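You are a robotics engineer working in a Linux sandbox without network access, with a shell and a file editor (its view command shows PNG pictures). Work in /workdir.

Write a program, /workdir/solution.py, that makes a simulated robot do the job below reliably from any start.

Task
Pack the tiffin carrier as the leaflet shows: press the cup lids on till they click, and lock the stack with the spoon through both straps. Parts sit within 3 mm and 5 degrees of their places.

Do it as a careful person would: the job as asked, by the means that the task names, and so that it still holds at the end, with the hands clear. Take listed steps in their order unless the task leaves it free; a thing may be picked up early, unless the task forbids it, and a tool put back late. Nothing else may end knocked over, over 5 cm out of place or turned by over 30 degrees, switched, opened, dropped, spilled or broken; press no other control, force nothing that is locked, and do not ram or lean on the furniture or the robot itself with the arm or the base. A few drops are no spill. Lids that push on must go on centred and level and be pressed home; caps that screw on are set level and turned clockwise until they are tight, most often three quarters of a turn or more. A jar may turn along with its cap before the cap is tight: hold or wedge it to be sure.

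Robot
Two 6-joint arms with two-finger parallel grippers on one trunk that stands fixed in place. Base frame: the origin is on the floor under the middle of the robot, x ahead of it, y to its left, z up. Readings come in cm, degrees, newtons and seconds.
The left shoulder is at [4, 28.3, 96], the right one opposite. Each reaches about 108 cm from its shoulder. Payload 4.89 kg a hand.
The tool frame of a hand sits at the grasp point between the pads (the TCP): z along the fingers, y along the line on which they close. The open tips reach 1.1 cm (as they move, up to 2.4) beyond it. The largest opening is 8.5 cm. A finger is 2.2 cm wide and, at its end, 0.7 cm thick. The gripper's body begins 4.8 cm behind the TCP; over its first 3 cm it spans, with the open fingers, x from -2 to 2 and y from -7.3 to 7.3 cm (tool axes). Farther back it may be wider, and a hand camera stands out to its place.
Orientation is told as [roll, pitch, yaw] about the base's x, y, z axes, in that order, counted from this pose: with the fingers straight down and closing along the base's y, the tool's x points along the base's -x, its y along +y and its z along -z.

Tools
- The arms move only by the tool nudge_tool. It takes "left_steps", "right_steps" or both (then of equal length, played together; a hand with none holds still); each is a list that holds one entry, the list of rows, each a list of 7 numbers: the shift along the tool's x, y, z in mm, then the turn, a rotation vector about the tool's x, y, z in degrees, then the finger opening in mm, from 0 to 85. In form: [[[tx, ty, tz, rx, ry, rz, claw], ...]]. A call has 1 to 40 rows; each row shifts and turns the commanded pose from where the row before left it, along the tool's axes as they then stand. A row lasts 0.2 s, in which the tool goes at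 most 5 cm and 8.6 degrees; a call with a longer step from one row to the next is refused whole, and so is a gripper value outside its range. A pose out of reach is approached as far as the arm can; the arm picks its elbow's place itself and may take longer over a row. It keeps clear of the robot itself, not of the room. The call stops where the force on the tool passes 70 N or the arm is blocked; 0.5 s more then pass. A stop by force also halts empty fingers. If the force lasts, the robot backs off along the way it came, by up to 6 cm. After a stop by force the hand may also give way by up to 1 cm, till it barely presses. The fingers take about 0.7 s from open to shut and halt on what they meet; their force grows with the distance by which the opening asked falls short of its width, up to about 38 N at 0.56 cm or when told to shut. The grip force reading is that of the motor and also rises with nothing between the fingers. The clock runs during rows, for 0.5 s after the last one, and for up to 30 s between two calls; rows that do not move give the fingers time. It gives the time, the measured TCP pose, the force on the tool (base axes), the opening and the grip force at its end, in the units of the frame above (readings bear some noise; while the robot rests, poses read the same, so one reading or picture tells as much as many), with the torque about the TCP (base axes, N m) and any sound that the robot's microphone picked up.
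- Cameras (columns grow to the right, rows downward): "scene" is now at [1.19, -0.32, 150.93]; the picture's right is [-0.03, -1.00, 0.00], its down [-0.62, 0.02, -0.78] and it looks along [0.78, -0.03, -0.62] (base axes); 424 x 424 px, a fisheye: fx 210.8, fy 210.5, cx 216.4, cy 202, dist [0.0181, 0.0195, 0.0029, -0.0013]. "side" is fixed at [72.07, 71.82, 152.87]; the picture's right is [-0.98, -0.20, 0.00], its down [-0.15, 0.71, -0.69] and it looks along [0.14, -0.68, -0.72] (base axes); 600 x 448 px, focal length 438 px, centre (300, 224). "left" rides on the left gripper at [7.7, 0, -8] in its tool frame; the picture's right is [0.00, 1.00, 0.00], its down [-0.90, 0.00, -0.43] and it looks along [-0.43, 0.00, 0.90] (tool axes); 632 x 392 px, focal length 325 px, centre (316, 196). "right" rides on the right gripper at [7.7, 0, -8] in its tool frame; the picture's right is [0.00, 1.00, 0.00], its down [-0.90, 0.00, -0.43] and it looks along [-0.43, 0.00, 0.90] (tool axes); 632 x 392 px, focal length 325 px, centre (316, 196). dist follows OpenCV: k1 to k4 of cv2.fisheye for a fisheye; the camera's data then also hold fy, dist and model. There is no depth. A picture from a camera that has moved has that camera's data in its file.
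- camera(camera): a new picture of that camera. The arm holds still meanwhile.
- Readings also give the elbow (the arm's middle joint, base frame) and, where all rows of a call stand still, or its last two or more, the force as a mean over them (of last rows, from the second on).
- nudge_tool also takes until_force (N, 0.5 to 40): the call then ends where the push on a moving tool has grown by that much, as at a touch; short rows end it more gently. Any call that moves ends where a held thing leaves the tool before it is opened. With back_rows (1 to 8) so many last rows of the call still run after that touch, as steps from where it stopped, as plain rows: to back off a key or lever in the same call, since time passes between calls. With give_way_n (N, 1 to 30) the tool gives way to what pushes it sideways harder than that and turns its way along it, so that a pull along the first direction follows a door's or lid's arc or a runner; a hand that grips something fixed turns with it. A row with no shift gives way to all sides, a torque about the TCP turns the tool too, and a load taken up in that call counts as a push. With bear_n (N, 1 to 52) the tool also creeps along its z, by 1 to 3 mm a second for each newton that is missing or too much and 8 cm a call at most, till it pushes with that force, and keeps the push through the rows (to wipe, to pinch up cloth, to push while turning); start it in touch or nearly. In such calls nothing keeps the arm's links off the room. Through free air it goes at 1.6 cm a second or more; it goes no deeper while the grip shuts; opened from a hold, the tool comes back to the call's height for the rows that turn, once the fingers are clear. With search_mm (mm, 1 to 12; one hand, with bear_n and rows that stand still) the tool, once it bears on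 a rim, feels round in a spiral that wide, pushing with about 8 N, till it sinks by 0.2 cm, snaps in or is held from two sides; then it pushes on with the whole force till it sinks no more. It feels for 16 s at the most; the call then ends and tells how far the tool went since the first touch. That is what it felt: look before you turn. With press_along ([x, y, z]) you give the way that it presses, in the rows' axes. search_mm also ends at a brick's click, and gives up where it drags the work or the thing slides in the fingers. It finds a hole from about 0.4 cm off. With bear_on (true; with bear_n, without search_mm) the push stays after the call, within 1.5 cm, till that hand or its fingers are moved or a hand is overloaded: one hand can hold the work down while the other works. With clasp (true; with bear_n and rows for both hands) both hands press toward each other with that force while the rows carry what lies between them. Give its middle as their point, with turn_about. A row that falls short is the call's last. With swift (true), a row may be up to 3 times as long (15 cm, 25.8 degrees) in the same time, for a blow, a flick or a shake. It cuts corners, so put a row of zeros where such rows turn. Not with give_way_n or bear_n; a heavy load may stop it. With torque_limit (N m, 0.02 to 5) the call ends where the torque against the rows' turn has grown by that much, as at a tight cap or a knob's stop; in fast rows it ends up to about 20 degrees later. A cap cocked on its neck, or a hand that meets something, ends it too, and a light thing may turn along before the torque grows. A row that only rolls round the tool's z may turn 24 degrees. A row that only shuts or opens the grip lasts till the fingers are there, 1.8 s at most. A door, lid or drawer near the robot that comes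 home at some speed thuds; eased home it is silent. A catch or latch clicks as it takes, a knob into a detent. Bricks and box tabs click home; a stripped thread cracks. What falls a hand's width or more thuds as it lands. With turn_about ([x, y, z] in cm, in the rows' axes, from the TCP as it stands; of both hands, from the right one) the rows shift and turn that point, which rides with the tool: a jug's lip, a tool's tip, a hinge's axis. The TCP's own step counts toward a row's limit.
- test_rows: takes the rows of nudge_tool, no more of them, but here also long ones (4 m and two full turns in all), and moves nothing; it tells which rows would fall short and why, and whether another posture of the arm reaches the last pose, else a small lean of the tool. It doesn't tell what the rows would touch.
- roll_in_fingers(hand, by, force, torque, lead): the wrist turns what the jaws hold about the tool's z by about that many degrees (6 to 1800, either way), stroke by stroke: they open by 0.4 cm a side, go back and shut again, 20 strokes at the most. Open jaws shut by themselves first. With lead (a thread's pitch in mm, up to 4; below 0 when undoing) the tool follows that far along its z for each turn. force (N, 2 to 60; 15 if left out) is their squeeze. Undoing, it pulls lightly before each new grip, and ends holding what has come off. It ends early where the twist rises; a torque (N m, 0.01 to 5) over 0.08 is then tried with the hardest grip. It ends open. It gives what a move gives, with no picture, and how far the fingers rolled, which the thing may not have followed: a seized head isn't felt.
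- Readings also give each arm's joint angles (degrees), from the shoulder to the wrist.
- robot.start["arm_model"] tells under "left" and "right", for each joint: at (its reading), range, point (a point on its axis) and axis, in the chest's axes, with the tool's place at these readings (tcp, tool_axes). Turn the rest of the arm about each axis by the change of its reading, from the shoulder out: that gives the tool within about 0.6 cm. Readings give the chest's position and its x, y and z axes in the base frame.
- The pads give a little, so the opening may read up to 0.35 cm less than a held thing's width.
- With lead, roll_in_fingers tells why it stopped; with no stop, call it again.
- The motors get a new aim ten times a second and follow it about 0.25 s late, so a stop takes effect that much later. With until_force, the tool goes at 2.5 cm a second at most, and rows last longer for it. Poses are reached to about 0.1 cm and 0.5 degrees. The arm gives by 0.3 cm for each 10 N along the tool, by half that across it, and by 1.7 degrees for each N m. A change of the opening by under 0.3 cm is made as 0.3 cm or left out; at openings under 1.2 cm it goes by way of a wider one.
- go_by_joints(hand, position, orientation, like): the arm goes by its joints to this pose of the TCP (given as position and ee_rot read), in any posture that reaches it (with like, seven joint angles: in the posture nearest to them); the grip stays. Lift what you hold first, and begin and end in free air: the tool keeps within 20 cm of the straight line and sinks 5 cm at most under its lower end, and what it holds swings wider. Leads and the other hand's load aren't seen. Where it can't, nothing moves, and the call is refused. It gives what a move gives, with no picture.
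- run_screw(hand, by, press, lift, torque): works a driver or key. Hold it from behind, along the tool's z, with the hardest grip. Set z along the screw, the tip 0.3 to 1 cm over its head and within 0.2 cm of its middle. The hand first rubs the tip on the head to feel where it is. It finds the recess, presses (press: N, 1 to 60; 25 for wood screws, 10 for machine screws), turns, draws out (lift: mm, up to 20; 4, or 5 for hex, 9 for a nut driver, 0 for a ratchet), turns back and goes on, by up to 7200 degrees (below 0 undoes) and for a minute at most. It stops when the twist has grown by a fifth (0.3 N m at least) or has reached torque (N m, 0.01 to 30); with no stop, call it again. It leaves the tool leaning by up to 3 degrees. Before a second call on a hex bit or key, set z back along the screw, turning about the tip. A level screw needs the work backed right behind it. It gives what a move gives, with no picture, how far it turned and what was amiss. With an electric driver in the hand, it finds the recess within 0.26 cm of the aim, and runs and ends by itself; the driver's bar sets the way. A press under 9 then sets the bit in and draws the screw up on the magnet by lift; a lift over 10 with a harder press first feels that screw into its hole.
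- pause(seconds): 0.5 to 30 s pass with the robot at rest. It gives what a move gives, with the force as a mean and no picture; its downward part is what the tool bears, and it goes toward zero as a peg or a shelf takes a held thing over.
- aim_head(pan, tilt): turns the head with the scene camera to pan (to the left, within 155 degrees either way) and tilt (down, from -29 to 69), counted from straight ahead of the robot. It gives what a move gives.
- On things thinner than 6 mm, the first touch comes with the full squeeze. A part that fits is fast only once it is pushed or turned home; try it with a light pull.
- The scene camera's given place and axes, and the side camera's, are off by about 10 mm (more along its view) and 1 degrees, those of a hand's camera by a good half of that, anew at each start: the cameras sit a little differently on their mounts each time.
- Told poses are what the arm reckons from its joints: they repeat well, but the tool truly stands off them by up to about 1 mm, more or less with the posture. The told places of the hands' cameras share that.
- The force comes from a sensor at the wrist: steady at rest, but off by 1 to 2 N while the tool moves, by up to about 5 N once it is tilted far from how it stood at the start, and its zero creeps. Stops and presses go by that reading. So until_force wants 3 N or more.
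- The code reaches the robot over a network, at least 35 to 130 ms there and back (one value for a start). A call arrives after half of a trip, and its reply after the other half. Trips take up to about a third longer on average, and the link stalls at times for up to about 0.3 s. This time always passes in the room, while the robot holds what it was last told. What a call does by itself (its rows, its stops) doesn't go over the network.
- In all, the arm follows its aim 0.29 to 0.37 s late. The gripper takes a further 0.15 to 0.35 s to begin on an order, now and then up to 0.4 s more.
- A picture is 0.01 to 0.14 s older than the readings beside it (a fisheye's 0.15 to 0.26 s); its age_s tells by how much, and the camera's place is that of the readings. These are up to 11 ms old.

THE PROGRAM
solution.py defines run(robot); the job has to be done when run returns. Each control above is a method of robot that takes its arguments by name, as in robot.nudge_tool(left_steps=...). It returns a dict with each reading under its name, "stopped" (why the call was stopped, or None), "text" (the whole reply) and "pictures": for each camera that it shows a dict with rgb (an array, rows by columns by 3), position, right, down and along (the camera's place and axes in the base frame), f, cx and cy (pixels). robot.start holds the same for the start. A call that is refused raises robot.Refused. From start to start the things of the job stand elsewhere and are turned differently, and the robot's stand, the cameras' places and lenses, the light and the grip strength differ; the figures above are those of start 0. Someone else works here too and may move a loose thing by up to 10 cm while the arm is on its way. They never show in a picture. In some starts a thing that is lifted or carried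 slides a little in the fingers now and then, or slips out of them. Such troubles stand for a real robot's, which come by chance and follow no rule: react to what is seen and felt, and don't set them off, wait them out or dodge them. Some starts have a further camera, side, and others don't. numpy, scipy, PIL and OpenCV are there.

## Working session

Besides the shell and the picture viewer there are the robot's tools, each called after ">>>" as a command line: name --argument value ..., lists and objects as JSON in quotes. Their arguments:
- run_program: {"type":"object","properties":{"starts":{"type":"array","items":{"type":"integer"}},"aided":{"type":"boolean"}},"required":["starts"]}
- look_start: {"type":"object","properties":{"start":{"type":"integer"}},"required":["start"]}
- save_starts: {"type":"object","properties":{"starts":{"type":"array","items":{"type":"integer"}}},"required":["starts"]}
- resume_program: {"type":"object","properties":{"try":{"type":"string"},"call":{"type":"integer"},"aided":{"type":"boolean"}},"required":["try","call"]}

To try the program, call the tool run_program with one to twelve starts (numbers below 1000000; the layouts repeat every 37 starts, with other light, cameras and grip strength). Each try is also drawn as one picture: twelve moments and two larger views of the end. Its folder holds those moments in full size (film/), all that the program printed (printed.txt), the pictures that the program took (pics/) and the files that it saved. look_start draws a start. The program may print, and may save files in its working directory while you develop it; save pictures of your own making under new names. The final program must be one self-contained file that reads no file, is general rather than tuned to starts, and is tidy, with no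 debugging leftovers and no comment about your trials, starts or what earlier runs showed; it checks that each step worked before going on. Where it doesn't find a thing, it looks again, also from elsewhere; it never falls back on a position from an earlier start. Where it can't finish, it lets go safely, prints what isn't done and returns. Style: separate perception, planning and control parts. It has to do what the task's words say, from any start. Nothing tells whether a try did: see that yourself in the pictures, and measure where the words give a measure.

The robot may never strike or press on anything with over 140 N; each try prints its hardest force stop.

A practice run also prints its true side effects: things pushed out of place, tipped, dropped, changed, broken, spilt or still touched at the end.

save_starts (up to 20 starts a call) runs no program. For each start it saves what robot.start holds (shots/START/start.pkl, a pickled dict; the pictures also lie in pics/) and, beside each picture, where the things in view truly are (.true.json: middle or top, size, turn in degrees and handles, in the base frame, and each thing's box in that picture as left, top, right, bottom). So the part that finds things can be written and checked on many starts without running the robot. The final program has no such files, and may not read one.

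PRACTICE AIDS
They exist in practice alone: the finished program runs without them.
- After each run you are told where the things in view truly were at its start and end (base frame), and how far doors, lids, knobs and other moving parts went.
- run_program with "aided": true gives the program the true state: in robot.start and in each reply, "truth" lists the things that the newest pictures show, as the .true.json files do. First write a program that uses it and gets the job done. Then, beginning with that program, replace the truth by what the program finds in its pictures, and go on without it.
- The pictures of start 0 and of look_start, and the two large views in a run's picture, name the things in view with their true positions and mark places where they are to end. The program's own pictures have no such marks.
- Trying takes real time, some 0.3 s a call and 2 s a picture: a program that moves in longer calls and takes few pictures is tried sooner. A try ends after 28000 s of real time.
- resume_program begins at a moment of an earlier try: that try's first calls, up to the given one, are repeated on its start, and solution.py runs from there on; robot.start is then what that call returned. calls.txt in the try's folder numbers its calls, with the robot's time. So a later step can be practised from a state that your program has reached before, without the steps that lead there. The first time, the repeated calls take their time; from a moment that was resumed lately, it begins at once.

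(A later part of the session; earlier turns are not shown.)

>>> run_program --starts '[24,28,30,31,32,33,34,35,48,61,65,67]' --aided true

```text
start 24: the program ran to its end; ended at 1622 s after 683 calls; force stops 0; side effects: none; picture: runs/048_start24/film.png
truly, at the start (base frame, cm): tiffin frame middle [83.0, -9.9, 83.2], turned -141.0 degrees; deep tiffin tin middle [78.2, 9.3, 78.6], turned 45.0 degrees; tiffin cover middle [85.9, 29.1, 76.6], turned 111.0 degrees; flatbread tin middle [103.3, 29.6, 77.4], turned -81.0 degrees; relish cup middle [74.6, -23.9, 77.1], turned -41.0 degrees; tiffin divider middle [93.8, -52.1, 77.4], turned 62.0 degrees; fried dumpling middle [74.9, -43.7, 77.4], turned -112.0 degrees; relish cup middle [76.0, -34.3, 77.1], turned 90.0 degrees; deep tiffin tin middle [96.1, 12.2, 78.6], turned 90.0 degrees; fried dumpling middle [90.9, -32.8, 77.4], turned 130.0 degrees; tiffin handle middle [97.5, -31.5, 79.1], turned -90.0 degrees; relish cup middle [80.7, -51.6, 77.1], turned -135.0 degrees; fried dumpling middle [90.9, -39.6, 77.4], turned 170.0 degrees; locking spoon middle [103.3, -34.9, 76.7], turned -90.0 degrees; relish cup lid middle [87.9, -24.8, 76.7], turned 142.0 degrees; relish cup lid middle [83.7, -34.3, 76.7], turned 90.0 degrees
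truly, at the end (base frame, cm): tiffin frame middle [79.8, -9.3, 83.2], turned -89.0 degrees; deep tiffin tin middle [79.8, -9.3, 77.4], turned -44.0 degrees; tiffin cover middle [79.7, -9.2, 89.5], turned 142.0 degrees; flatbread tin middle [79.7, -9.2, 87.2], turned -87.0 degrees; relish cup middle [82.9, -9.4, 76.4], turned -46.0 degrees; tiffin divider middle [79.1, -10.5, 82.2], turned 152.0 degrees; fried dumpling middle [81.4, -12.1, 82.2], turned -161.0 degrees; relish cup middle [78.1, -6.8, 76.4], turned 37.0 degrees; deep tiffin tin middle [79.7, -9.2, 82.9], turned 143.0 degrees; fried dumpling middle [76.4, -9.3, 82.2], turned 133.0 degrees; tiffin handle middle [79.7, -9.2, 93.3], turned -89.0 degrees; relish cup middle [78.3, -12.0, 76.4], turned -52.0 degrees; fried dumpling middle [81.3, -6.5, 82.2], turned -88.0 degrees; locking spoon middle [79.7, -11.5, 90.9], turned -89.0 degrees; relish cup lid middle [78.3, -12.0, 78.6], turned -74.0 degrees; relish cup lid middle [78.1, -6.8, 78.6], turned 18.0 degrees
Setback: the deep tin isn't where it was.
The carrier is packed and locked.

start 28: the program ran to its end; ended at 1777 s after 741 calls; force stops 0; side effects: none; picture: runs/048_start28/film.png
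truly, at the start (base frame, cm): tiffin frame middle [78.2, -16.4, 83.2], turned -171.0 degrees; deep tiffin tin middle [71.9, 5.9, 78.6], turned 152.0 degrees; tiffin cover middle [73.2, 30.7, 76.6], turned 102.0 degrees; flatbread tin middle [91.2, 22.4, 77.4], turned -101.0 degrees; relish cup middle [73.8, -29.3, 76.5], turned 12.0 degrees; tiffin divider middle [94.8, -58.9, 77.4], turned 170.0 degrees; fried dumpling middle [76.9, -56.4, 77.4], turned -24.0 degrees; relish cup middle [69.7, -41.4, 77.1], turned 91.0 degrees; deep tiffin tin middle [90.8, 4.8, 78.6], turned -94.0 degrees; fried dumpling middle [84.6, -39.6, 77.4], turned 131.0 degrees; tiffin handle middle [91.1, -38.1, 79.1], turned -89.0 degrees; relish cup middle [69.9, -49.2, 77.1], turned 91.0 degrees; fried dumpling middle [84.7, -46.4, 77.4], turned 171.0 degrees; locking spoon middle [97.0, -41.5, 76.7], turned -89.0 degrees; relish cup lid middle [82.4, -31.3, 76.7], turned 27.0 degrees; relish cup lid middle [77.4, -41.3, 76.7], turned 91.0 degrees
truly, at the end (base frame, cm): tiffin frame middle [74.6, -13.7, 83.2], turned 89.0 degrees; deep tiffin tin middle [74.6, -13.7, 77.4], turned 62.0 degrees; tiffin cover middle [74.5, -13.7, 89.5], turned 123.0 degrees; flatbread tin middle [74.6, -13.7, 87.2], turned -91.0 degrees; relish cup middle [77.7, -13.7, 76.4], turned -6.0 degrees; tiffin divider middle [75.9, -13.8, 82.2], turned -91.0 degrees; fried dumpling middle [76.1, -16.7, 82.2], turned -58.0 degrees; relish cup middle [73.1, -11.0, 76.4], turned 59.0 degrees; deep tiffin tin middle [74.6, -13.7, 82.9], turned -93.0 degrees; fried dumpling middle [76.2, -10.9, 82.2], turned -138.0 degrees; tiffin handle middle [74.6, -13.6, 93.3], turned 88.0 degrees; relish cup middle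 [72.9, -16.3, 76.4], turned 167.0 degrees; fried dumpling middle [71.2, -13.6, 82.2], turned -171.0 degrees; locking spoon middle [74.5, -16.0, 90.9], turned -92.0 degrees; relish cup lid middle [73.1, -11.0, 78.6], turned -21.0 degrees; relish cup lid middle [77.7, -13.7, 78.6], turned 141.0 degrees
Setback: the cup had to be put where it can be gripped.
Setback: the lid isn't where it was.
The carrier is packed and locked.

start 30: the program ran to its end; ended at 2035 s after 769 calls; force stops 0; side effects: none; picture: runs/048_start30/film.png
truly, at the start (base frame, cm): tiffin frame middle [89.5, 3.0, 83.2], turned 92.0 degrees; deep tiffin tin middle [70.3, 16.7, 78.6], turned -30.0 degrees; tiffin cover middle [74.3, 39.9, 76.6], turned 22.0 degrees; flatbread tin middle [93.9, 45.3, 77.4], turned 122.0 degrees; relish cup middle [69.6, -15.8, 77.1], turned 92.0 degrees; tiffin divider middle [89.0, -34.9, 77.4], turned 2.0 degrees; fried dumpling middle [85.3, -21.2, 77.4], turned 30.0 degrees; relish cup middle [69.9, -23.6, 77.1], turned 92.0 degrees; deep tiffin tin middle [94.1, 24.7, 78.6], turned 4.0 degrees; fried dumpling middle [78.1, -40.9, 77.4], turned -121.0 degrees; tiffin handle middle [91.3, -20.0, 79.1], turned -88.0 degrees; relish cup middle [70.2, -30.0, 77.1], turned -174.0 degrees; fried dumpling middle [85.0, -28.3, 77.4], turned 172.0 degrees; locking spoon middle [97.2, -23.3, 76.7], turned -88.0 degrees; relish cup lid middle [79.4, -13.1, 76.7], turned 166.0 degrees; relish cup lid middle [77.6, -23.3, 76.7], turned 92.0 degrees
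truly, at the end (base frame, cm): tiffin frame middle [75.7, -0.6, 83.2], turned 82.0 degrees; deep tiffin tin middle [75.7, -0.6, 77.4], turned -105.0 degrees; tiffin cover middle [74.3, 39.9, 76.6], turned 22.0 degrees; flatbread tin middle [93.9, 45.3, 77.4], turned 122.0 degrees; relish cup middle [78.7, -1.2, 76.4], turned 61.0 degrees; tiffin divider middle [89.0, -34.9, 77.4], turned 2.0 degrees; fried dumpling middle [85.3, -21.2, 77.4], turned 30.0 degrees; relish cup middle [74.5, 2.2, 76.4], turned 13.0 degrees; deep tiffin tin middle [94.1, 24.7, 78.6], turned 4.0 degrees; fried dumpling middle [78.1, -40.9, 77.4], turned -121.0 degrees; tiffin handle middle [91.3, -20.0, 79.1], turned -88.0 degrees; relish cup middle [73.2, -2.4, 76.4], turned -130.0 degrees; fried dumpling middle [85.0, -28.3, 77.4], turned 172.0 degrees; locking spoon middle [97.2, -23.3, 76.7], turned -88.0 degrees; relish cup lid middle [73.6, -2.3, 78.9], turned 86.0 degrees; relish cup lid middle [78.7, -1.2, 78.6], turned 121.0 degrees
rs didn't close on the cup.
Setback: the cup isn't where it was.
Setback: the fingers didn't close on the cup.
Setback: the cup isn't where it was.
Setback: the fingers didn't close on the cup.
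Setback: the fingers didn't close on the cup.
Setback: the cup isn't where it was.
Setback: the cup isn't where it was.
Setback: the cup isn't where it was.
Setback: the cup isn't where it was.
Stopped: too many tries have failed. Not done: green relish, red relish, yellow relish, lid of the yellow relish, second deep tin, divider, dumpling 1, dumpling 2, dumpling 3, flatbread tin, cover, handle, spoon

start 31: the program ran to its end; ended at 1600 s after 669 calls; force stops 0; side effects: none; picture: runs/048_start31/film.png
truly, at the start (base frame, cm): tiffin frame middle [84.5, 2.1, 83.2], turned 143.0 degrees; deep tiffin tin middle [74.9, 22.3, 78.6], turned 148.0 degrees; tiffin cover middle [76.9, 43.9, 76.6], turned -116.0 degrees; flatbread tin middle [99.3, 40.4, 77.4], turned 6.0 degrees; relish cup middle [78.6, -23.6, 77.1], turned -7.0 degrees; tiffin divider middle [91.1, -41.4, 77.4], turned -87.0 degrees; fried dumpling middle [85.9, -14.3, 77.4], turned 90.0 degrees; relish cup middle [70.8, -19.3, 77.1], turned 11.0 degrees; deep tiffin tin middle [92.1, 24.4, 78.6], turned 87.0 degrees; fried dumpling middle [79.2, -15.5, 77.4], turned 129.0 degrees; tiffin handle middle [92.5, -19.8, 79.1], turned -90.0 degrees; relish cup middle [71.0, -30.4, 77.1], turned 90.0 degrees; fried dumpling middle [86.1, -22.3, 77.4], turned -155.0 degrees; locking spoon middle [98.3, -23.2, 76.7], turned -90.0 degrees; relish cup lid middle [74.4, -41.1, 76.7], turned 87.0 degrees; relish cup lid middle [77.3, -34.8, 76.7], turned 180.0 degrees
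truly, at the end (base frame, cm): tiffin frame middle [75.6, 2.9, 83.2], turned 90.0 degrees; deep tiffin tin middle [75.6, 2.8, 77.4], turned 90.0 degrees; tiffin cover middle [75.5, 2.8, 89.5], turned -162.0 degrees; flatbread tin middle [75.5, 2.8, 87.2], turned -110.0 degrees; relish cup middle [78.8, 2.9, 76.4], turned -11.0 degrees; tiffin divider middle [76.9, 2.9, 82.2], turned -90.0 degrees; fried dumpling middle [77.3, 5.7, 82.2], turned 140.0 degrees; relish cup middle [74.0, 5.5, 76.4], turned -57.0 degrees; deep tiffin tin middle [75.5, 2.9, 82.9], turned 86.0 degrees; fried dumpling middle [77.2, 0.0, 82.2], turned 60.0 degrees; tiffin handle middle [75.5, 2.8, 93.3], turned -91.0 degrees; relish cup middle [74.0, 0.1, 76.4], turned 162.0 degrees; fried dumpling middle [72.1, 2.9, 82.2], turned -165.0 degrees; locking spoon middle [75.4, 0.5, 90.9], turned -90.0 degrees; relish cup lid middle [78.8, 2.9, 78.6], turned 32.0 degrees; relish cup lid middle [74.0, 5.5, 78.6], turned 112.0 degrees
Setback: the deep tin slipped out of the fingers.
The carrier is packed and locked.

start 32: the program ran to its end; ended at 1621 s after 689 calls; force stops 0; side effects: none; picture: runs/048_start32/film.png
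truly, at the start (base frame, cm): tiffin frame middle [77.2, -6.6, 83.2], turned -99.0 degrees; deep tiffin tin middle [69.6, 11.3, 78.6], turned 155.0 degrees; tiffin cover middle [72.3, 26.7, 76.6], turned 86.0 degrees; flatbread tin middle [88.6, 31.2, 77.4], turned 35.0 degrees; relish cup middle [72.9, -42.9, 77.1], turned 75.0 degrees; tiffin divider middle [83.5, -47.7, 77.4], turned -3.0 degrees; fried dumpling middle [80.7, -27.2, 77.4], turned 87.0 degrees; relish cup middle [65.4, -34.8, 77.1], turned 87.0 degrees; deep tiffin tin middle [86.1, 11.9, 78.6], turned -3.0 degrees; fried dumpling middle [80.3, -34.0, 77.4], turned 127.0 degrees; tiffin handle middle [87.0, -33.0, 79.1], turned -93.0 degrees; relish cup middle [65.0, -42.6, 77.1], turned 87.0 degrees; fried dumpling middle [80.0, -40.8, 77.4], turned 167.0 degrees; locking spoon middle [92.6, -36.8, 76.7], turned -93.0 degrees; relish cup lid middle [72.7, -53.7, 76.7], turned -20.0 degrees; relish cup lid middle [73.1, -35.2, 76.7], turned 87.0 degrees
truly, at the end (base frame, cm): tiffin frame middle [69.9, -10.5, 83.2], turned -91.0 degrees; deep tiffin tin middle [70.0, -10.5, 77.4], turned 95.0 degrees; tiffin cover middle [70.0, -10.5, 89.5], turned 17.0 degrees; flatbread tin middle [69.9, -10.5, 87.2], turned -24.0 degrees; relish cup middle [73.1, -10.6, 76.4], turned 86.0 degrees; tiffin divider middle [69.2, -9.3, 82.2], turned 29.0 degrees; fried dumpling middle [66.6, -10.4, 82.2], turned 90.0 degrees; relish cup middle [68.4, -8.0, 76.4], turned 10.0 degrees; deep tiffin tin middle [69.9, -10.4, 82.9], turned -31.0 degrees; fried dumpling middle [71.6, -7.5, 82.2], turned 161.0 degrees; tiffin handle middle [70.0, -10.4, 93.3], turned 89.0 degrees; relish cup middle [68.4, -13.2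, 76.4], turned 163.0 degrees; fried dumpling middle [71.6, -13.4, 82.2], turned 150.0 degrees; locking spoon middle [69.9, -12.8, 90.9], turned -90.0 degrees; relish cup lid middle [68.4, -8.0, 78.6], turned 3.0 degrees; relish cup lid middle [68.4, -13.2, 78.6], turned 146.0 degrees
Setback: the deep tin isn't where it was.
Setback: the cup slipped out of the fingers.
The carrier is packed and locked.

start 33: the program ran to its end; ended at 1534 s after 633 calls; force stops 0; side effects: none; picture: runs/048_start33/film.png
truly, at the start (base frame, cm): tiffin frame middle [81.9, 3.4, 83.2], turned 103.0 degrees; deep tiffin tin middle [76.1, 24.3, 78.6], turned 86.0 degrees; tiffin cover middle [71.0, 41.0, 76.6], turned 132.0 degrees; flatbread tin middle [90.6, 40.2, 77.4], turned -34.0 degrees; relish cup middle [71.0, -16.5, 77.1], turned 90.0 degrees; tiffin divider middle [89.7, -36.3, 77.4], turned 0.0 degrees; fried dumpling middle [80.4, -49.4, 75.9], turned -115.0 degrees; relish cup middle [86.4, -22.7, 77.1], turned 15.0 degrees; deep tiffin tin middle [91.2, 21.4, 78.6], turned 88.0 degrees; fried dumpling middle [70.7, -40.4, 77.4], turned -158.0 degrees; tiffin handle middle [92.5, -21.5, 79.1], turned -90.0 degrees; relish cup middle [71.0, -32.1, 77.1], turned 90.0 degrees; fried dumpling middle [85.9, -29.6, 77.4], turned 170.0 degrees; locking spoon middle [98.3, -25.0, 76.7], turned -90.0 degrees; relish cup lid middle [78.7, -16.5, 76.7], turned 90.0 degrees; relish cup lid middle [78.7, -24.3, 76.7], turned 90.0 degrees
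truly, at the end (base frame, cm): tiffin frame middle [75.0, 0.4, 83.2], turned 91.0 degrees; deep tiffin tin middle [75.0, 0.4, 77.4], turned 17.0 degrees; tiffin cover middle [74.9, 0.5, 89.5], turned 45.0 degrees; flatbread tin middle [75.0, 0.5, 87.2], turned -62.0 degrees; relish cup middle [78.0, 0.5, 76.4], turned 62.0 degrees; tiffin divider middle [74.3, 1.6, 82.2], turned 30.0 degrees; fried dumpling middle [76.5, 3.3, 82.3], turned -36.0 degrees; relish cup middle [73.4, 3.0, 76.4], turned 75.0 degrees; deep tiffin tin middle [75.0, 0.4, 82.9], turned 91.0 degrees; fried dumpling middle [76.6, -2.4, 82.2], turned 153.0 degrees; tiffin handle middle [75.0, 0.5, 93.3], turned -89.0 degrees; relish cup middle [73.4, -2.4, 76.4], turned 171.0 degrees; fried dumpling middle [71.7, 0.4, 82.2], turned 170.0 degrees; locking spoon middle [75.0, -1.8, 90.9], turned -89.0 degrees; relish cup lid middle [73.4, 3.0, 78.6], turned 8.0 degrees; relish cup lid middle [78.0, 0.5, 78.6], turned 91.0 degrees
Setback: the cup isn't where it was.
The carrier is packed and locked.

start 34: the program ran to its end; ended at 1681 s after 696 calls; force stops 0; side effects: none; picture: runs/048_start34/film.png
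truly, at the start (base frame, cm): tiffin frame middle [78.6, -5.1, 83.2], turned -1.0 degrees; deep tiffin tin middle [66.0, 11.6, 78.6], turned -104.0 degrees; tiffin cover middle [66.5, 38.1, 76.6], turned -105.0 degrees; flatbread tin middle [89.7, 38.3, 77.4], turned 3.0 degrees; relish cup middle [65.1, -20.3, 77.1], turned 92.0 degrees; tiffin divider middle [84.3, -44.4, 77.4], turned -6.0 degrees; fried dumpling middle [73.4, -35.6, 77.4], turned -111.0 degrees; relish cup middle [65.4, -28.1, 77.1], turned 92.0 degrees; deep tiffin tin middle [85.2, 20.0, 78.6], turned -133.0 degrees; fried dumpling middle [80.2, -26.0, 77.4], turned 132.0 degrees; tiffin handle middle [86.8, -24.4, 79.1], turned -88.0 degrees; relish cup middle [65.7, -35.9, 77.1], turned 92.0 degrees; fried dumpling middle [80.5, -32.8, 77.4], turned 172.0 degrees; locking spoon middle [92.7, -27.7, 76.7], turned -88.0 degrees; relish cup lid middle [72.8, -20.0, 76.7], turned 92.0 degrees; relish cup lid middle [73.1, -27.8, 76.7], turned 92.0 degrees
truly, at the end (base frame, cm): tiffin frame middle [72.2, -4.9, 83.2], turned -90.0 degrees; deep tiffin tin middle [72.3, -4.9, 77.4], turned -169.0 degrees; tiffin cover middle [72.3, -4.9, 89.5], turned -148.0 degrees; flatbread tin middle [72.2, -4.9, 87.2], turned -31.0 degrees; relish cup middle [75.3, -4.9, 76.4], turned 65.0 degrees; tiffin divider middle [71.5, -3.8, 82.2], turned 31.0 degrees; fried dumpling middle [73.8, -7.8, 82.2], turned -164.0 degrees; relish cup middle [70.8, -2.2, 76.4], turned -31.0 degrees; deep tiffin tin middle [72.2, -5.0, 82.9], turned 172.0 degrees; fried dumpling middle [73.8, -2.2, 82.2], turned -140.0 degrees; tiffin handle middle [72.3, -4.9, 93.3], turned -90.0 degrees; relish cup middle [70.7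, -7.6, 76.4], turned 160.0 degrees; fried dumpling middle [68.8, -5.0, 82.2], turned 179.0 degrees; locking spoon middle [72.4, -7.2, 90.9], turned -90.0 degrees; relish cup lid middle [70.7, -7.6, 78.6], turned -160.0 degrees; relish cup lid middle [70.8, -2.2, 78.6], turned -22.0 degrees
Setback: the lid isn't where it was.
The carrier is packed and locked.

start 35: the program ran to its end; ended at 1336 s after 580 calls; force stops 0; side effects: none; picture: runs/048_start35/film.png
truly, at the start (base frame, cm): tiffin frame middle [86.7, -12.8, 83.2], turned 163.0 degrees; deep tiffin tin middle [65.3, 5.9, 78.6], turned 33.0 degrees; tiffin cover middle [67.7, 32.9, 76.4], turned -174.0 degrees; flatbread tin middle [87.3, 33.5, 77.3], turned 171.0 degrees; relish cup middle [64.6, -29.4, 77.1], turned 90.0 degrees; tiffin divider middle [83.4, -49.1, 77.4], turned 0.0 degrees; fried dumpling middle [79.5, -33.6, 77.4], turned -54.0 degrees; relish cup middle [64.6, -37.2, 77.1], turned 90.0 degrees; deep tiffin tin middle [82.8, 11.8, 78.6], turned 4.0 degrees; fried dumpling middle [64.7, -53.0, 77.4], turned -156.0 degrees; tiffin handle middle [86.1, -34.3, 79.1], turned -90.0 degrees; relish cup middle [64.7, -45.0, 77.1], turned 90.0 degrees; fried dumpling middle [72.7, -53.9, 77.4], turned -51.0 degrees; locking spoon middle [91.9, -37.7, 76.7], turned -90.0 degrees; relish cup lid middle [72.3, -29.4, 76.7], turned 90.0 degrees; relish cup lid middle [72.3, -37.2, 76.7], turned 90.0 degrees
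truly, at the end (base frame, cm): tiffin frame middle [69.2, -11.9, 83.2], turned 90.0 degrees; deep tiffin tin middle [69.3, -11.9, 77.4], turned -20.0 degrees; tiffin cover middle [67.7, 32.9, 76.4], turned -174.0 degrees; flatbread tin middle [87.3, 33.5, 77.3], turned 171.0 degrees; relish cup middle [72.5, -11.8, 76.4], turned 114.0 degrees; tiffin divider middle [68.5, -10.8, 82.2], turned 31.0 degrees; fried dumpling middle [79.5, -33.6, 77.4], turned -54.0 degrees; relish cup middle [67.6, -9.2, 76.4], turned 60.0 degrees; deep tiffin tin middle [69.2, -11.9, 82.9], turned -49.0 degrees; fried dumpling middle [70.9, -14.8, 82.2], turned 164.0 degrees; tiffin handle middle [86.1, -34.3, 79.1], turned -90.0 degrees; relish cup middle [67.7, -14.6, 76.4], turned 164.0 degrees; fried dumpling middle [70.9, -14.7, 85.8], turned -95.0 degrees; locking spoon middle [91.9, -37.7, 76.7], turned -90.0 degrees; relish cup lid middle [72.5, -11.8, 78.6], turned 125.0 degrees; relish cup lid middle [67.6, -9.2, 78.6], turned 33.0 degrees
Setback: the hands can't get at the dumpling.
Stopped: the dumpling can't be found. Not done: divider, dumpling 1, dumpling 2, dumpling 3, flatbread tin, cover, handle, spoon

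start 48: the program ran to its end; ended at 1682 s after 745 calls; force stops 0; side effects: none; picture: runs/048_start48/film.png
truly, at the start (base frame, cm): tiffin frame middle [77.2, -4.2, 83.2], turned 178.0 degrees; deep tiffin tin middle [68.1, 16.8, 78.6], turned -148.0 degrees; tiffin cover middle [68.4, 41.1, 76.6], turned 17.0 degrees; flatbread tin middle [93.8, 42.5, 77.2], turned 160.0 degrees; relish cup middle [66.0, -21.5, 77.1], turned 90.0 degrees; tiffin divider middle [78.4, -48.2, 77.6], turned 44.0 degrees; fried dumpling middle [80.9, -21.0, 77.4], turned 90.0 degrees; relish cup middle [66.1, -45.9, 77.1], turned 132.0 degrees; deep tiffin tin middle [85.1, 12.2, 78.6], turned 166.0 degrees; fried dumpling middle [80.9, -27.8, 77.4], turned 130.0 degrees; tiffin handle middle [87.5, -26.5, 79.1], turned -90.0 degrees; relish cup middle [64.6, -37.8, 77.1], turned 94.0 degrees; fried dumpling middle [89.6, -46.0, 77.4], turned 52.0 degrees; locking spoon middle [93.3, -30.0, 76.7], turned -90.0 degrees; relish cup lid middle [73.7, -21.5, 76.7], turned 90.0 degrees; relish cup lid middle [71.3, -28.9, 76.7], turned 127.0 degrees
truly, at the end (base frame, cm): tiffin frame middle [68.3, -2.6, 83.2], turned 85.0 degrees; deep tiffin tin middle [68.3, -2.5, 77.4], turned 138.0 degrees; tiffin cover middle [68.1, -2.5, 89.5], turned -37.0 degrees; flatbread tin middle [68.2, -2.5, 87.2], turned 65.0 degrees; relish cup middle [71.3, -2.7, 76.4], turned 78.0 degrees; tiffin divider middle [67.4, -3.7, 82.2], turned 145.0 degrees; fried dumpling middle [69.6, -5.5, 82.2], turned -16.0 degrees; relish cup middle [66.8, 0.2, 76.4], turned 82.0 degrees; deep tiffin tin middle [68.2, -2.5, 82.9], turned 143.0 degrees; fried dumpling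 middle [70.1, 0.2, 82.2], turned -174.0 degrees; tiffin handle middle [68.3, -2.6, 93.3], turned -95.0 degrees; relish cup middle [66.5, -5.0, 76.4], turned 160.0 degrees; fried dumpling middle [64.9, -2.2, 82.2], turned 118.0 degrees; locking spoon middle [93.3, -30.0, 76.7], turned -90.0 degrees; relish cup lid middle [66.8, 0.2, 78.6], turned 139.0 degrees; relish cup lid middle [71.3, -2.7, 78.6], turned 156.0 degrees
Setback: the hands can't get at the spoon.
Stopped: the spoon can't be found. Not done: spoon

start 61: the program ran to its end; ended at 1522 s after 649 calls; force stops 0; side effects: none; picture: runs/048_start61/film.png
truly, at the start (base frame, cm): tiffin frame middle [83.0, -9.9, 83.2], turned -141.0 degrees; deep tiffin tin middle [78.2, 9.2, 78.6], turned 45.0 degrees; tiffin cover middle [85.9, 29.1, 76.6], turned 111.0 degrees; flatbread tin middle [103.3, 29.6, 77.4], turned -81.0 degrees; relish cup middle [74.6, -23.9, 77.1], turned -41.0 degrees; tiffin divider middle [93.8, -52.2, 77.4], turned 62.0 degrees; fried dumpling middle [74.9, -43.7, 77.4], turned -112.0 degrees; relish cup middle [76.0, -34.3, 77.1], turned 90.0 degrees; deep tiffin tin middle [96.1, 12.1, 78.6], turned 90.0 degrees; fried dumpling middle [90.9, -32.8, 77.4], turned 130.0 degrees; tiffin handle middle [97.5, -31.5, 79.1], turned -90.0 degrees; relish cup middle [80.7, -51.6, 77.1], turned -136.0 degrees; fried dumpling middle [90.9, -39.6, 77.4], turned 170.0 degrees; locking spoon middle [103.3, -35.0, 76.7], turned -90.0 degrees; relish cup lid middle [87.9, -24.8, 76.7], turned 142.0 degrees; relish cup lid middle [83.7, -34.3, 76.7], turned 90.0 degrees
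truly, at the end (base frame, cm): tiffin frame middle [79.4, -9.6, 83.2], turned -88.0 degrees; deep tiffin tin middle [79.4, -9.5, 77.4], turned -43.0 degrees; tiffin cover middle [79.3, -9.6, 89.5], turned 142.0 degrees; flatbread tin middle [79.3, -9.6, 87.2], turned -89.0 degrees; relish cup middle [82.5, -9.5, 76.4], turned -73.0 degrees; tiffin divider middle [78.7, -10.7, 82.2], turned 153.0 degrees; fried dumpling middle [81.1, -12.4, 82.2], turned -163.0 degrees; relish cup middle [77.8, -6.9, 76.4], turned 37.0 degrees; deep tiffin tin middle [79.3, -9.6, 82.9], turned 110.0 degrees; fried dumpling middle [76.1, -9.8, 82.2], turned 132.0 degrees; tiffin handle middle [79.3, -9.5, 93.3], turned -88.0 degrees; relish cup middle [78.0, -12.4, 76.4], turned -44.0 degrees; fried dumpling middle [80.9, -6.6, 82.2], turned -89.0 degrees; locking spoon middle [79.5, -11.8, 90.9], turned -88.0 degrees; relish cup lid middle [78.0, -12.4, 78.6], turned -65.0 degrees; relish cup lid middle [77.8, -6.9, 78.6], turned 31.0 degrees
Setback: the cup isn't where it was.
The carrier is packed and locked.

start 65: the program ran to its end; ended at 1592 s after 696 calls; force stops 0; side effects: none; picture: runs/048_start65/film.png
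truly, at the start (base frame, cm): tiffin frame middle [78.2, -16.4, 83.2], turned -171.0 degrees; deep tiffin tin middle [71.9, 5.9, 78.6], turned 152.0 degrees; tiffin cover middle [73.2, 30.7, 76.6], turned 102.0 degrees; flatbread tin middle [91.2, 22.4, 77.4], turned -101.0 degrees; relish cup middle [73.8, -29.3, 76.5], turned 12.0 degrees; tiffin divider middle [94.8, -58.9, 77.4], turned 170.0 degrees; fried dumpling middle [76.9, -56.4, 77.4], turned -24.0 degrees; relish cup middle [69.7, -41.4, 77.1], turned 91.0 degrees; deep tiffin tin middle [90.8, 4.8, 78.6], turned -94.0 degrees; fried dumpling middle [84.6, -39.6, 77.4], turned 131.0 degrees; tiffin handle middle [91.1, -38.1, 79.1], turned -89.0 degrees; relish cup middle [69.9, -49.2, 77.1], turned 91.0 degrees; fried dumpling middle [84.7, -46.4, 77.4], turned 171.0 degrees; locking spoon middle [97.0, -41.5, 76.7], turned -89.0 degrees; relish cup lid middle [82.4, -31.3, 76.7], turned 27.0 degrees; relish cup lid middle [77.4, -41.3, 76.7], turned 91.0 degrees
truly, at the end (base frame, cm): tiffin frame middle [74.8, -14.3, 83.2], turned -91.0 degrees; deep tiffin tin middle [74.9, -14.3, 77.4], turned 65.0 degrees; tiffin cover middle [74.8, -14.4, 89.5], turned 125.0 degrees; flatbread tin middle [74.8, -14.3, 87.2], turned -89.0 degrees; relish cup middle [78.0, -14.2, 76.4], turned 83.0 degrees; tiffin divider middle [76.2, -14.2, 82.2], turned -92.0 degrees; fried dumpling middle [76.3, -17.2, 82.2], turned -68.0 degrees; relish cup middle [73.4, -11.7, 76.4], turned 56.0 degrees; deep tiffin tin middle [74.8, -14.2, 82.9], turned -91.0 degrees; fried dumpling middle [76.6, -11.4, 82.2], turned -142.0 degrees; tiffin handle middle [74.8, -14.4, 93.3], turned 88.0 degrees; relish cup middle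 [73.2, -16.8, 76.4], turned 168.0 degrees; fried dumpling middle [71.5, -14.1, 82.2], turned 177.0 degrees; locking spoon middle [74.7, -16.6, 90.9], turned -91.0 degrees; relish cup lid middle [73.4, -11.7, 78.6], turned -47.0 degrees; relish cup lid middle [78.0, -14.2, 78.6], turned 100.0 degrees
Setback: the cup had to be put where it can be gripped.
Setback: the fingers didn't close on the dumpling.
The carrier is packed and locked.

start 67: the program ran to its end; ended at 1661 s after 715 calls; force stops 0; side effects: none; picture: runs/048_start67/film.png
truly, at the start (base frame, cm): tiffin frame middle [89.5, 3.0, 83.2], turned 92.0 degrees; deep tiffin tin middle [70.3, 16.7, 78.6], turned -30.0 degrees; tiffin cover middle [74.3, 39.9, 76.6], turned 22.0 degrees; flatbread tin middle [93.9, 45.3, 77.4], turned 122.0 degrees; relish cup middle [69.6, -15.8, 77.1], turned 92.0 degrees; tiffin divider middle [89.0, -35.0, 77.4], turned 2.0 degrees; fried dumpling middle [85.3, -21.3, 77.4], turned 30.0 degrees; relish cup middle [69.9, -23.6, 77.1], turned 92.0 degrees; deep tiffin tin middle [94.1, 24.7, 78.6], turned 4.0 degrees; fried dumpling middle [78.1, -40.9, 77.4], turned -121.0 degrees; tiffin handle middle [91.2, -20.0, 79.1], turned -88.0 degrees; relish cup middle [70.2, -30.0, 77.1], turned -174.0 degrees; fried dumpling middle [84.9, -28.4, 77.4], turned 172.0 degrees; locking spoon middle [97.2, -23.3, 76.7], turned -88.0 degrees; relish cup lid middle [79.4, -13.2, 76.7], turned 166.0 degrees; relish cup lid middle [77.6, -23.3, 76.7], turned 92.0 degrees
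truly, at the end (base frame, cm): tiffin frame middle [76.0, 0.3, 83.2], turned 89.0 degrees; deep tiffin tin middle [76.0, 0.3, 77.4], turned -101.0 degrees; tiffin cover middle [76.0, 0.4, 89.5], turned -28.0 degrees; flatbread tin middle [76.0, 0.3, 87.2], turned 122.0 degrees; relish cup middle [79.0, 0.3, 76.4], turned 57.0 degrees; tiffin divider middle [75.4, 1.6, 82.2], turned 29.0 degrees; fried dumpling middle [72.7, 0.4, 82.2], turned 26.0 degrees; relish cup middle [74.5, 3.1, 76.4], turned -22.0 degrees; deep tiffin tin middle [76.0, 0.4, 82.9], turned -6.0 degrees; fried dumpling middle [77.6, -2.5, 82.2], turned -174.0 degrees; tiffin handle middle [76.0, 0.4, 93.3], turned -92.0 degrees; relish cup middle [74.4, -2.2, 76.4], turned -102.0 degrees; fried dumpling middle [77.7, 3.2, 82.2], turned -152.0 degrees; locking spoon middle [75.9, -1.9, 90.9], turned -91.0 degrees; relish cup lid middle [74.4, -2.2, 78.6], turned -126.0 degrees; relish cup lid middle [79.0, 0.3, 78.6], turned 88.0 degrees
Setback: the cup slipped out of the fingers.
Setback: the cup slipped out of the fingers.
The carrier is packed and locked.
```

```bash
cd /workdir; cat /tmp/a.txt; echo; grep -n -E "Setback|PICK" runs/048_start30/out.txt | cut -c1-120 | head -24
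```

```text
14 fr:r0/1.7 home:r26/1.4 178s
16 fr:r0/1.7 home:r26/1.4 262s
18 fr:r0/1.7 lid:r28/0.3 home:r26/1.4 230s
20 fr:r0/1.7 home:r26/1.4 143s
22 fr:r15/1.4 cup:r8/0.0 home:r26/1.4 128s
26 fr:l15/1.5 home:r26/1.4 138s
30 fr:l15/1.5 home:r26/1.4 68s
32 fr:r0/1.7 home:r26/1.4 80s
34 fr:r0/1.7 home:r26/1.4 66s
36 fr:r15/1.5 cup:r8/0.0 deep :l24/1.4 dumpl:r16/0.3 home:r26/1.4 49s
19 fr:r15/1.5 home:r26/1.4 60s
21 fr:r0/1.7 home:r26/1.4 63s
23 fr:r0/1.6 lid:r28/0.3 home:r26/1.4 59s
25 fr:r0/1.6 home:r26/1.4 59s

5:[40] PICK frame [89.51  3.01 73.98] left slant 15 merit 1.51 t=160 sim=79
12:[65] PICK deep tin [70.32 16.78 75.6 ] left slant 0 merit 1.67 t=188 sim=136
23:[96] PICK cup [ 69.54 -15.83  75.6 ] right slant 0 merit 0.51 t=241 sim=209
33:[130] PICK cup [ 69.82 -23.62  75.6 ] right slant 14 merit 0.72 t=314 sim=294
35:Setback: the cup isn't where it was.
41:[155] PICK cup [ 70.28 -17.31  75.6 ] right slant 14 merit 0.72 t=387 sim=346
52:[187] PICK cup [ 70.14 -29.99  75.6 ] right slant 8 merit 0.34 t=453 sim=430
64:[218] PICK lid [ 77.49 -23.34  75.6 ] right slant 8 merit 0.81 t=501 sim=511
77:[251] PICK lid [ 77.78 -31.13  75.6 ] right slant 8 merit 0.78 t=569 sim=592
90:[284] PICK lid [ 79.32 -13.17  75.6 ] right slant 14 merit 0.64 t=635 sim=675
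95:Setback: the lid slipped out of the fingers.
105:[327] PICK closed cup [79.15  0.28 74.87] left slant 8 merit 0.51 t=692 sim=757
117:[359] PICK cup [74.25 -2.56 75.01] left slant 14 merit -0.38 t=775 sim=846
129:[390] PICK closed cup [74.35  3.16 75.  ] left slant 14 merit 0.33 t=823 sim=954
141:[420] PICK lid [75.27 -1.95 77.95] right slant 8 merit 0.62 t=871 sim=1037
143:Setback: the lid isn't where it was.
153:[458] PICK cup [73.77 -2.74 75.05] left slant 8 merit -0.03 t=955 sim=1120
155:Setback: the fingers didn't close on the cup.
163:[491] PICK cup [74.07 -2.16 75.06] left slant 14 merit 0.04 t=1031 sim=1206
165:Setback: the fingers didn't close on the cup.
173:[527] PICK cup [73.97 -2.13 75.04] left slant 8 merit -0.11 t=1095 sim=1302
175:Setback: the cup isn't where it was.
183:[555] PICK cup [73.99 -2.12 75.05] left slant 8 merit -0.09 t=1147 sim=1381
185:Setback: the fingers didn't close on the cup.
```

```bash
cd /workdir; grep -n -A40 "PICK dumpling" runs/048_start35/out.txt | cut -c1-170 | head -60; echo; grep -B12 -A8 "can't get" runs/048_start48/out.txt | cut -c1-170
```

```text
117:[367] PICK dumpling [ 64.6  -53.11  75.6 ] right slant 12 merit 0.37 t=764 sim=923
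118-[372]    follow 2 True dumpling s0.59 tilt 0.0/0 err [-0.04 -0.07  0.  ] raw s0.59 z 75.60 t 0.0
119-[377]    REPLY stopped in row 1 (right hand): the held thing left the tool; the commanded pose is now the measured one 
120-[382]    held dumpling s0.59 tilt 0.2/0 err [ 0.04 -0.08 -0.07] moved [-0. -0. -0. -0.  0. -0.]
121-[382]    stack 1 stack s0.60 tilt 0.0/0 err [-0.03 -0.06  0.23] yaw 0.5
122-[386]    held dumpling s0.59 tilt 0.2/0 err [ 0.03 -0.01 -0.05] moved [-0. -0. -0.  0.  0. -0.]
123-[386]    stack 2 stack s0.52 tilt 0.0/0 err [-0.02 -0.07  0.16] yaw 0.5
124-[389]    lowered -0.00 miss [-0.02  0.01 -0.  ] F [ 0.66 -0.17 -0.49] w 3.67
125-[399]    stack 3 stack s0.53 tilt 0.0/0 err [ 0.01 -0.06  0.16] yaw 0.5
126-[399]   SEAT divider s0.53 off [ 0.03 -0.08  0.03] tilt 1.5 yaw 0.4 misfit 0.32 true [ 0.06 -0.    0.  ] 0
127-[399]   SEAT dumpling 1 s0.42 off [-0.14 -0.24 -0.6 ] tilt 0.7 yaw 0.0 misfit 1.24 true [ 0.04 -0.05 -0.1 ] 0
128-[399]   stock
129-Setback: the hands can't get at the dumpling.
130-[405]    stack 3 stack s0.54 tilt 0.0/0 err [ 0.   -0.05  0.17] yaw 0.7
131-[405]   SEAT divider s0.54 off [ 0.04 -0.09  0.06] tilt 1.1 yaw 0.3 misfit 0.32 true [ 0.06 -0.    0.  ] 0
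132-[405] look over [ 71.43 -14.71  97.79] ['dumpling']
133-[416]    now missing ['dumpling'] flatbread tin s0.60 tilt 16.7/16 err [ 0.09 -0.41  0.07]
134-[416] look over [ 70.65 -14.66  79.95] ['dumpling']
135-[426]    now missing ['dumpling'] flatbread tin s0.60 tilt 16.7/16 err [ 0.09 -0.41  0.07]
136-[426]   stock
137:[426] PICK dumpling [ 72.64 -53.97  75.6 ] right slant 12 merit 0.31 t=1099 sim=1065
138-[431]    follow 2 True dumpling s0.58 tilt 0.0/0 err [-0.05 -0.02  0.  ] raw s0.58 z 75.60 t 0.0
139-[441]    held dumpling s0.58 tilt 0.3/1 err [ 0.02 -0.02  0.05] moved [-0. -0. -0. -0.  0. -0.]
140-[441]    stack 1 stack s0.61 tilt 0.0/0 err [-0.07 -0.06  0.2 ] yaw 0.7
141-[445]    held dumpling s0.58 tilt 0.1/0 err [-0.03 -0.06 -0.  ] moved [-0.  0. -0. -0.  0. -0.]
142-[445]    stack 2 stack s0.55 tilt 0.0/0 err [-0.06 -0.06  0.16] yaw 0.7
143-[447]    REPLY stopped in row 4 (right hand): the held thing left the tool; the commanded pose is now the measured one 
144-[449]    lowered 0.54 miss [-0.01 -0.02  0.54] F [ 0.8 -0.6  1.2] w 3.72
145-[451]    held dumpling s0.58 tilt 0.1/0 err [-0.   -0.03  1.03] moved [-0.  0. -0. -0.  0.  0.]
146-[453]    lowered 0.64 miss [ 0.02 -0.03  0.64] F [ 0.8  0.2 -0.2] w 3.72
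147-[464]    stack 3 stack s0.54 tilt 0.0/0 err [-0.01 -0.05  0.16] yaw 0.6
148-[464]    follow 3 False dumpling s0.58 tilt 0.0/0 err [-0.01 -0.03  0.79] raw s0.27 z 81.38 t 2.7
149-[464]   SEAT divider s0.46 off [ 0.   -0.09  0.08] tilt 1.1 yaw 0.3 misfit 0.38 true [ 0.06 -0.    0.  ] 0
150-[464] look over [ 72.65 -53.92  75.6 ] ['dumpling']
151-[475]    now missing ['dumpling'] dumpling s0.38 tilt 0.3/0 err [-0.24  0.16 -0.37]
152-[475] look over [ 71.1  -53.94  74.  ] ['dumpling']
153-[485]    now missing ['dumpling'] dumpling s0.38 tilt 0.3/0 err [-0.24  0.16 -0.37]
154-[485] look over [ 85.1  -53.99  74.  ] ['dumpling']
155-[495]    now missing ['dumpling'] dumpling s0.38 tilt 0.3/0 err [-0.24  0.16 -0.37]
156-[495] look over [ 71.17 -33.94  74.  ] ['dumpling']
157-[505]    now missing ['dumpling'] dumpling s0.38 tilt 0.3/0 err [-0.24  0.16 -0.37]
158-[505] look over [ 85.17 -33.99  74.  ] ['dumpling']
159-[515]    now missing ['dumpling'] dumpling s0.38 tilt 0.3/0 err [-0.24  0.16 -0.37]
160-[515] look over [ 71.24 -11.94  74.  ] ['dumpling']
161-[525]    follow 5 False dumpling s0.38 tilt 0.3/0 err [-0.24  0.16 -0.37] raw s0.27 z 81.38 t 2.7
162-[525]    now missing ['dumpling', 'dumpling'] flatbread tin s0.60 tilt 16.7/16 err [ 0.09 -0.41  0.07]
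163-[525] look over [ 85.24 -11.99  74.  ] ['dumpling', 'dumpling']
164-[535]    now missing ['dumpling', 'dumpling'] flatbread tin s0.60 tilt 16.7/16 err [ 0.09 -0.41  0.07]
165-[535] look over [71.31 10.06 74.  ] ['dumpling', 'dumpling']
166-[548]    now missing ['dumpling', 'dumpling'] flatbread tin s0.60 tilt 16.7/16 err [ 0.09 -0.41  0.07]
167-[548] look over [85.31 10.01 74.  ] ['dumpling', 'dumpling']
168-[558]    now missing ['dumpling', 'dumpling'] flatbread tin s0.60 tilt 16.7/16 err [ 0.09 -0.41  0.07]
169-[558] look over [71.38 30.06 74.  ] ['dumpling', 'dumpling']
170-[569]    now missing ['dumpling', 'dumpling'] flatbread tin s0.60 tilt 16.7/16 err [ 0.09 -0.41  0.07]
171-[569] look over [85.38 30.01 74.  ] ['dumpling', 'dumpling']
172-[577]    now missing ['dumpling', 'dumpling'] flatbread tin s0.69 tilt 17.1/16 err [ 0.1  -0.41  0.15]
173-Stopped: the dumpling can't be found. Not done: divider, dumpling 1, dumpling 2, dumpling 3, flatbread tin, cover, handle, spoon
174-[580] END t=1231 cpu=243 sim=1336

[549]   stock
[549] PICK handle [ 87.5  -26.44  76.4 ] right slant 0 merit 1.65 t=1007 sim=1338
[556]    follow 2 True handle s0.72 tilt 0.0/0 err [-0.01  0.05  0.05] yaw 0.1 raw s0.74 z 76.43 t 0.4
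[563]    held handle s0.60 tilt 0.4/1 err [ 0.03  0.08 -0.01] yaw -0.1 moved [ 0.06  0.   -0.   -0.    0.    0.27]
[563]    stack 1 stack s0.53 tilt 0.0/0 err [-0.13  0.07 -0.07] yaw 0.1
[566]    held handle s0.56 tilt 0.2/0 err [0.09 0.09 0.09] yaw -0.1 moved [ 0.   -0.    0.   -0.   -0.   -0.03]
[566]    stack 2 stack s0.54 tilt 0.0/0 err [-0.14  0.08 -0.04] yaw 0.1
[571]    lowered 0.08 miss [ 0.05 -0.01  0.08] F [ 0.7 -1.   0.2] w 1.67
[582]    stack 3 stack s0.50 tilt 0.0/0 err [-0.09  0.12  0.03] yaw -0.1
[582]   SEAT handle s0.66 off [ 0.05  0.05 -0.05] tilt 0.2 yaw -0.0 misfit 0.24 true [-0.    0.    0.05] 0
[582]   stock
[582]   stock
Setback: the hands can't get at the spoon.
[589]    stack 3 stack s0.49 tilt 0.0/0 err [-0.07  0.12  0.05] yaw 0.2
[589] look over [ 68.46   0.96 108.89] ['spoon']
[604]    now missing ['spoon'] 
[604] look over [ 93.26 -29.85  76.8 ] ['spoon']
[620]    now missing ['spoon'] 
[620] look over [ 82.6  -25.65  74.  ] ['spoon']
[634]    now missing ['spoon'] 
[634] look over [ 81.07 -45.59  74.  ] ['spoon']
```

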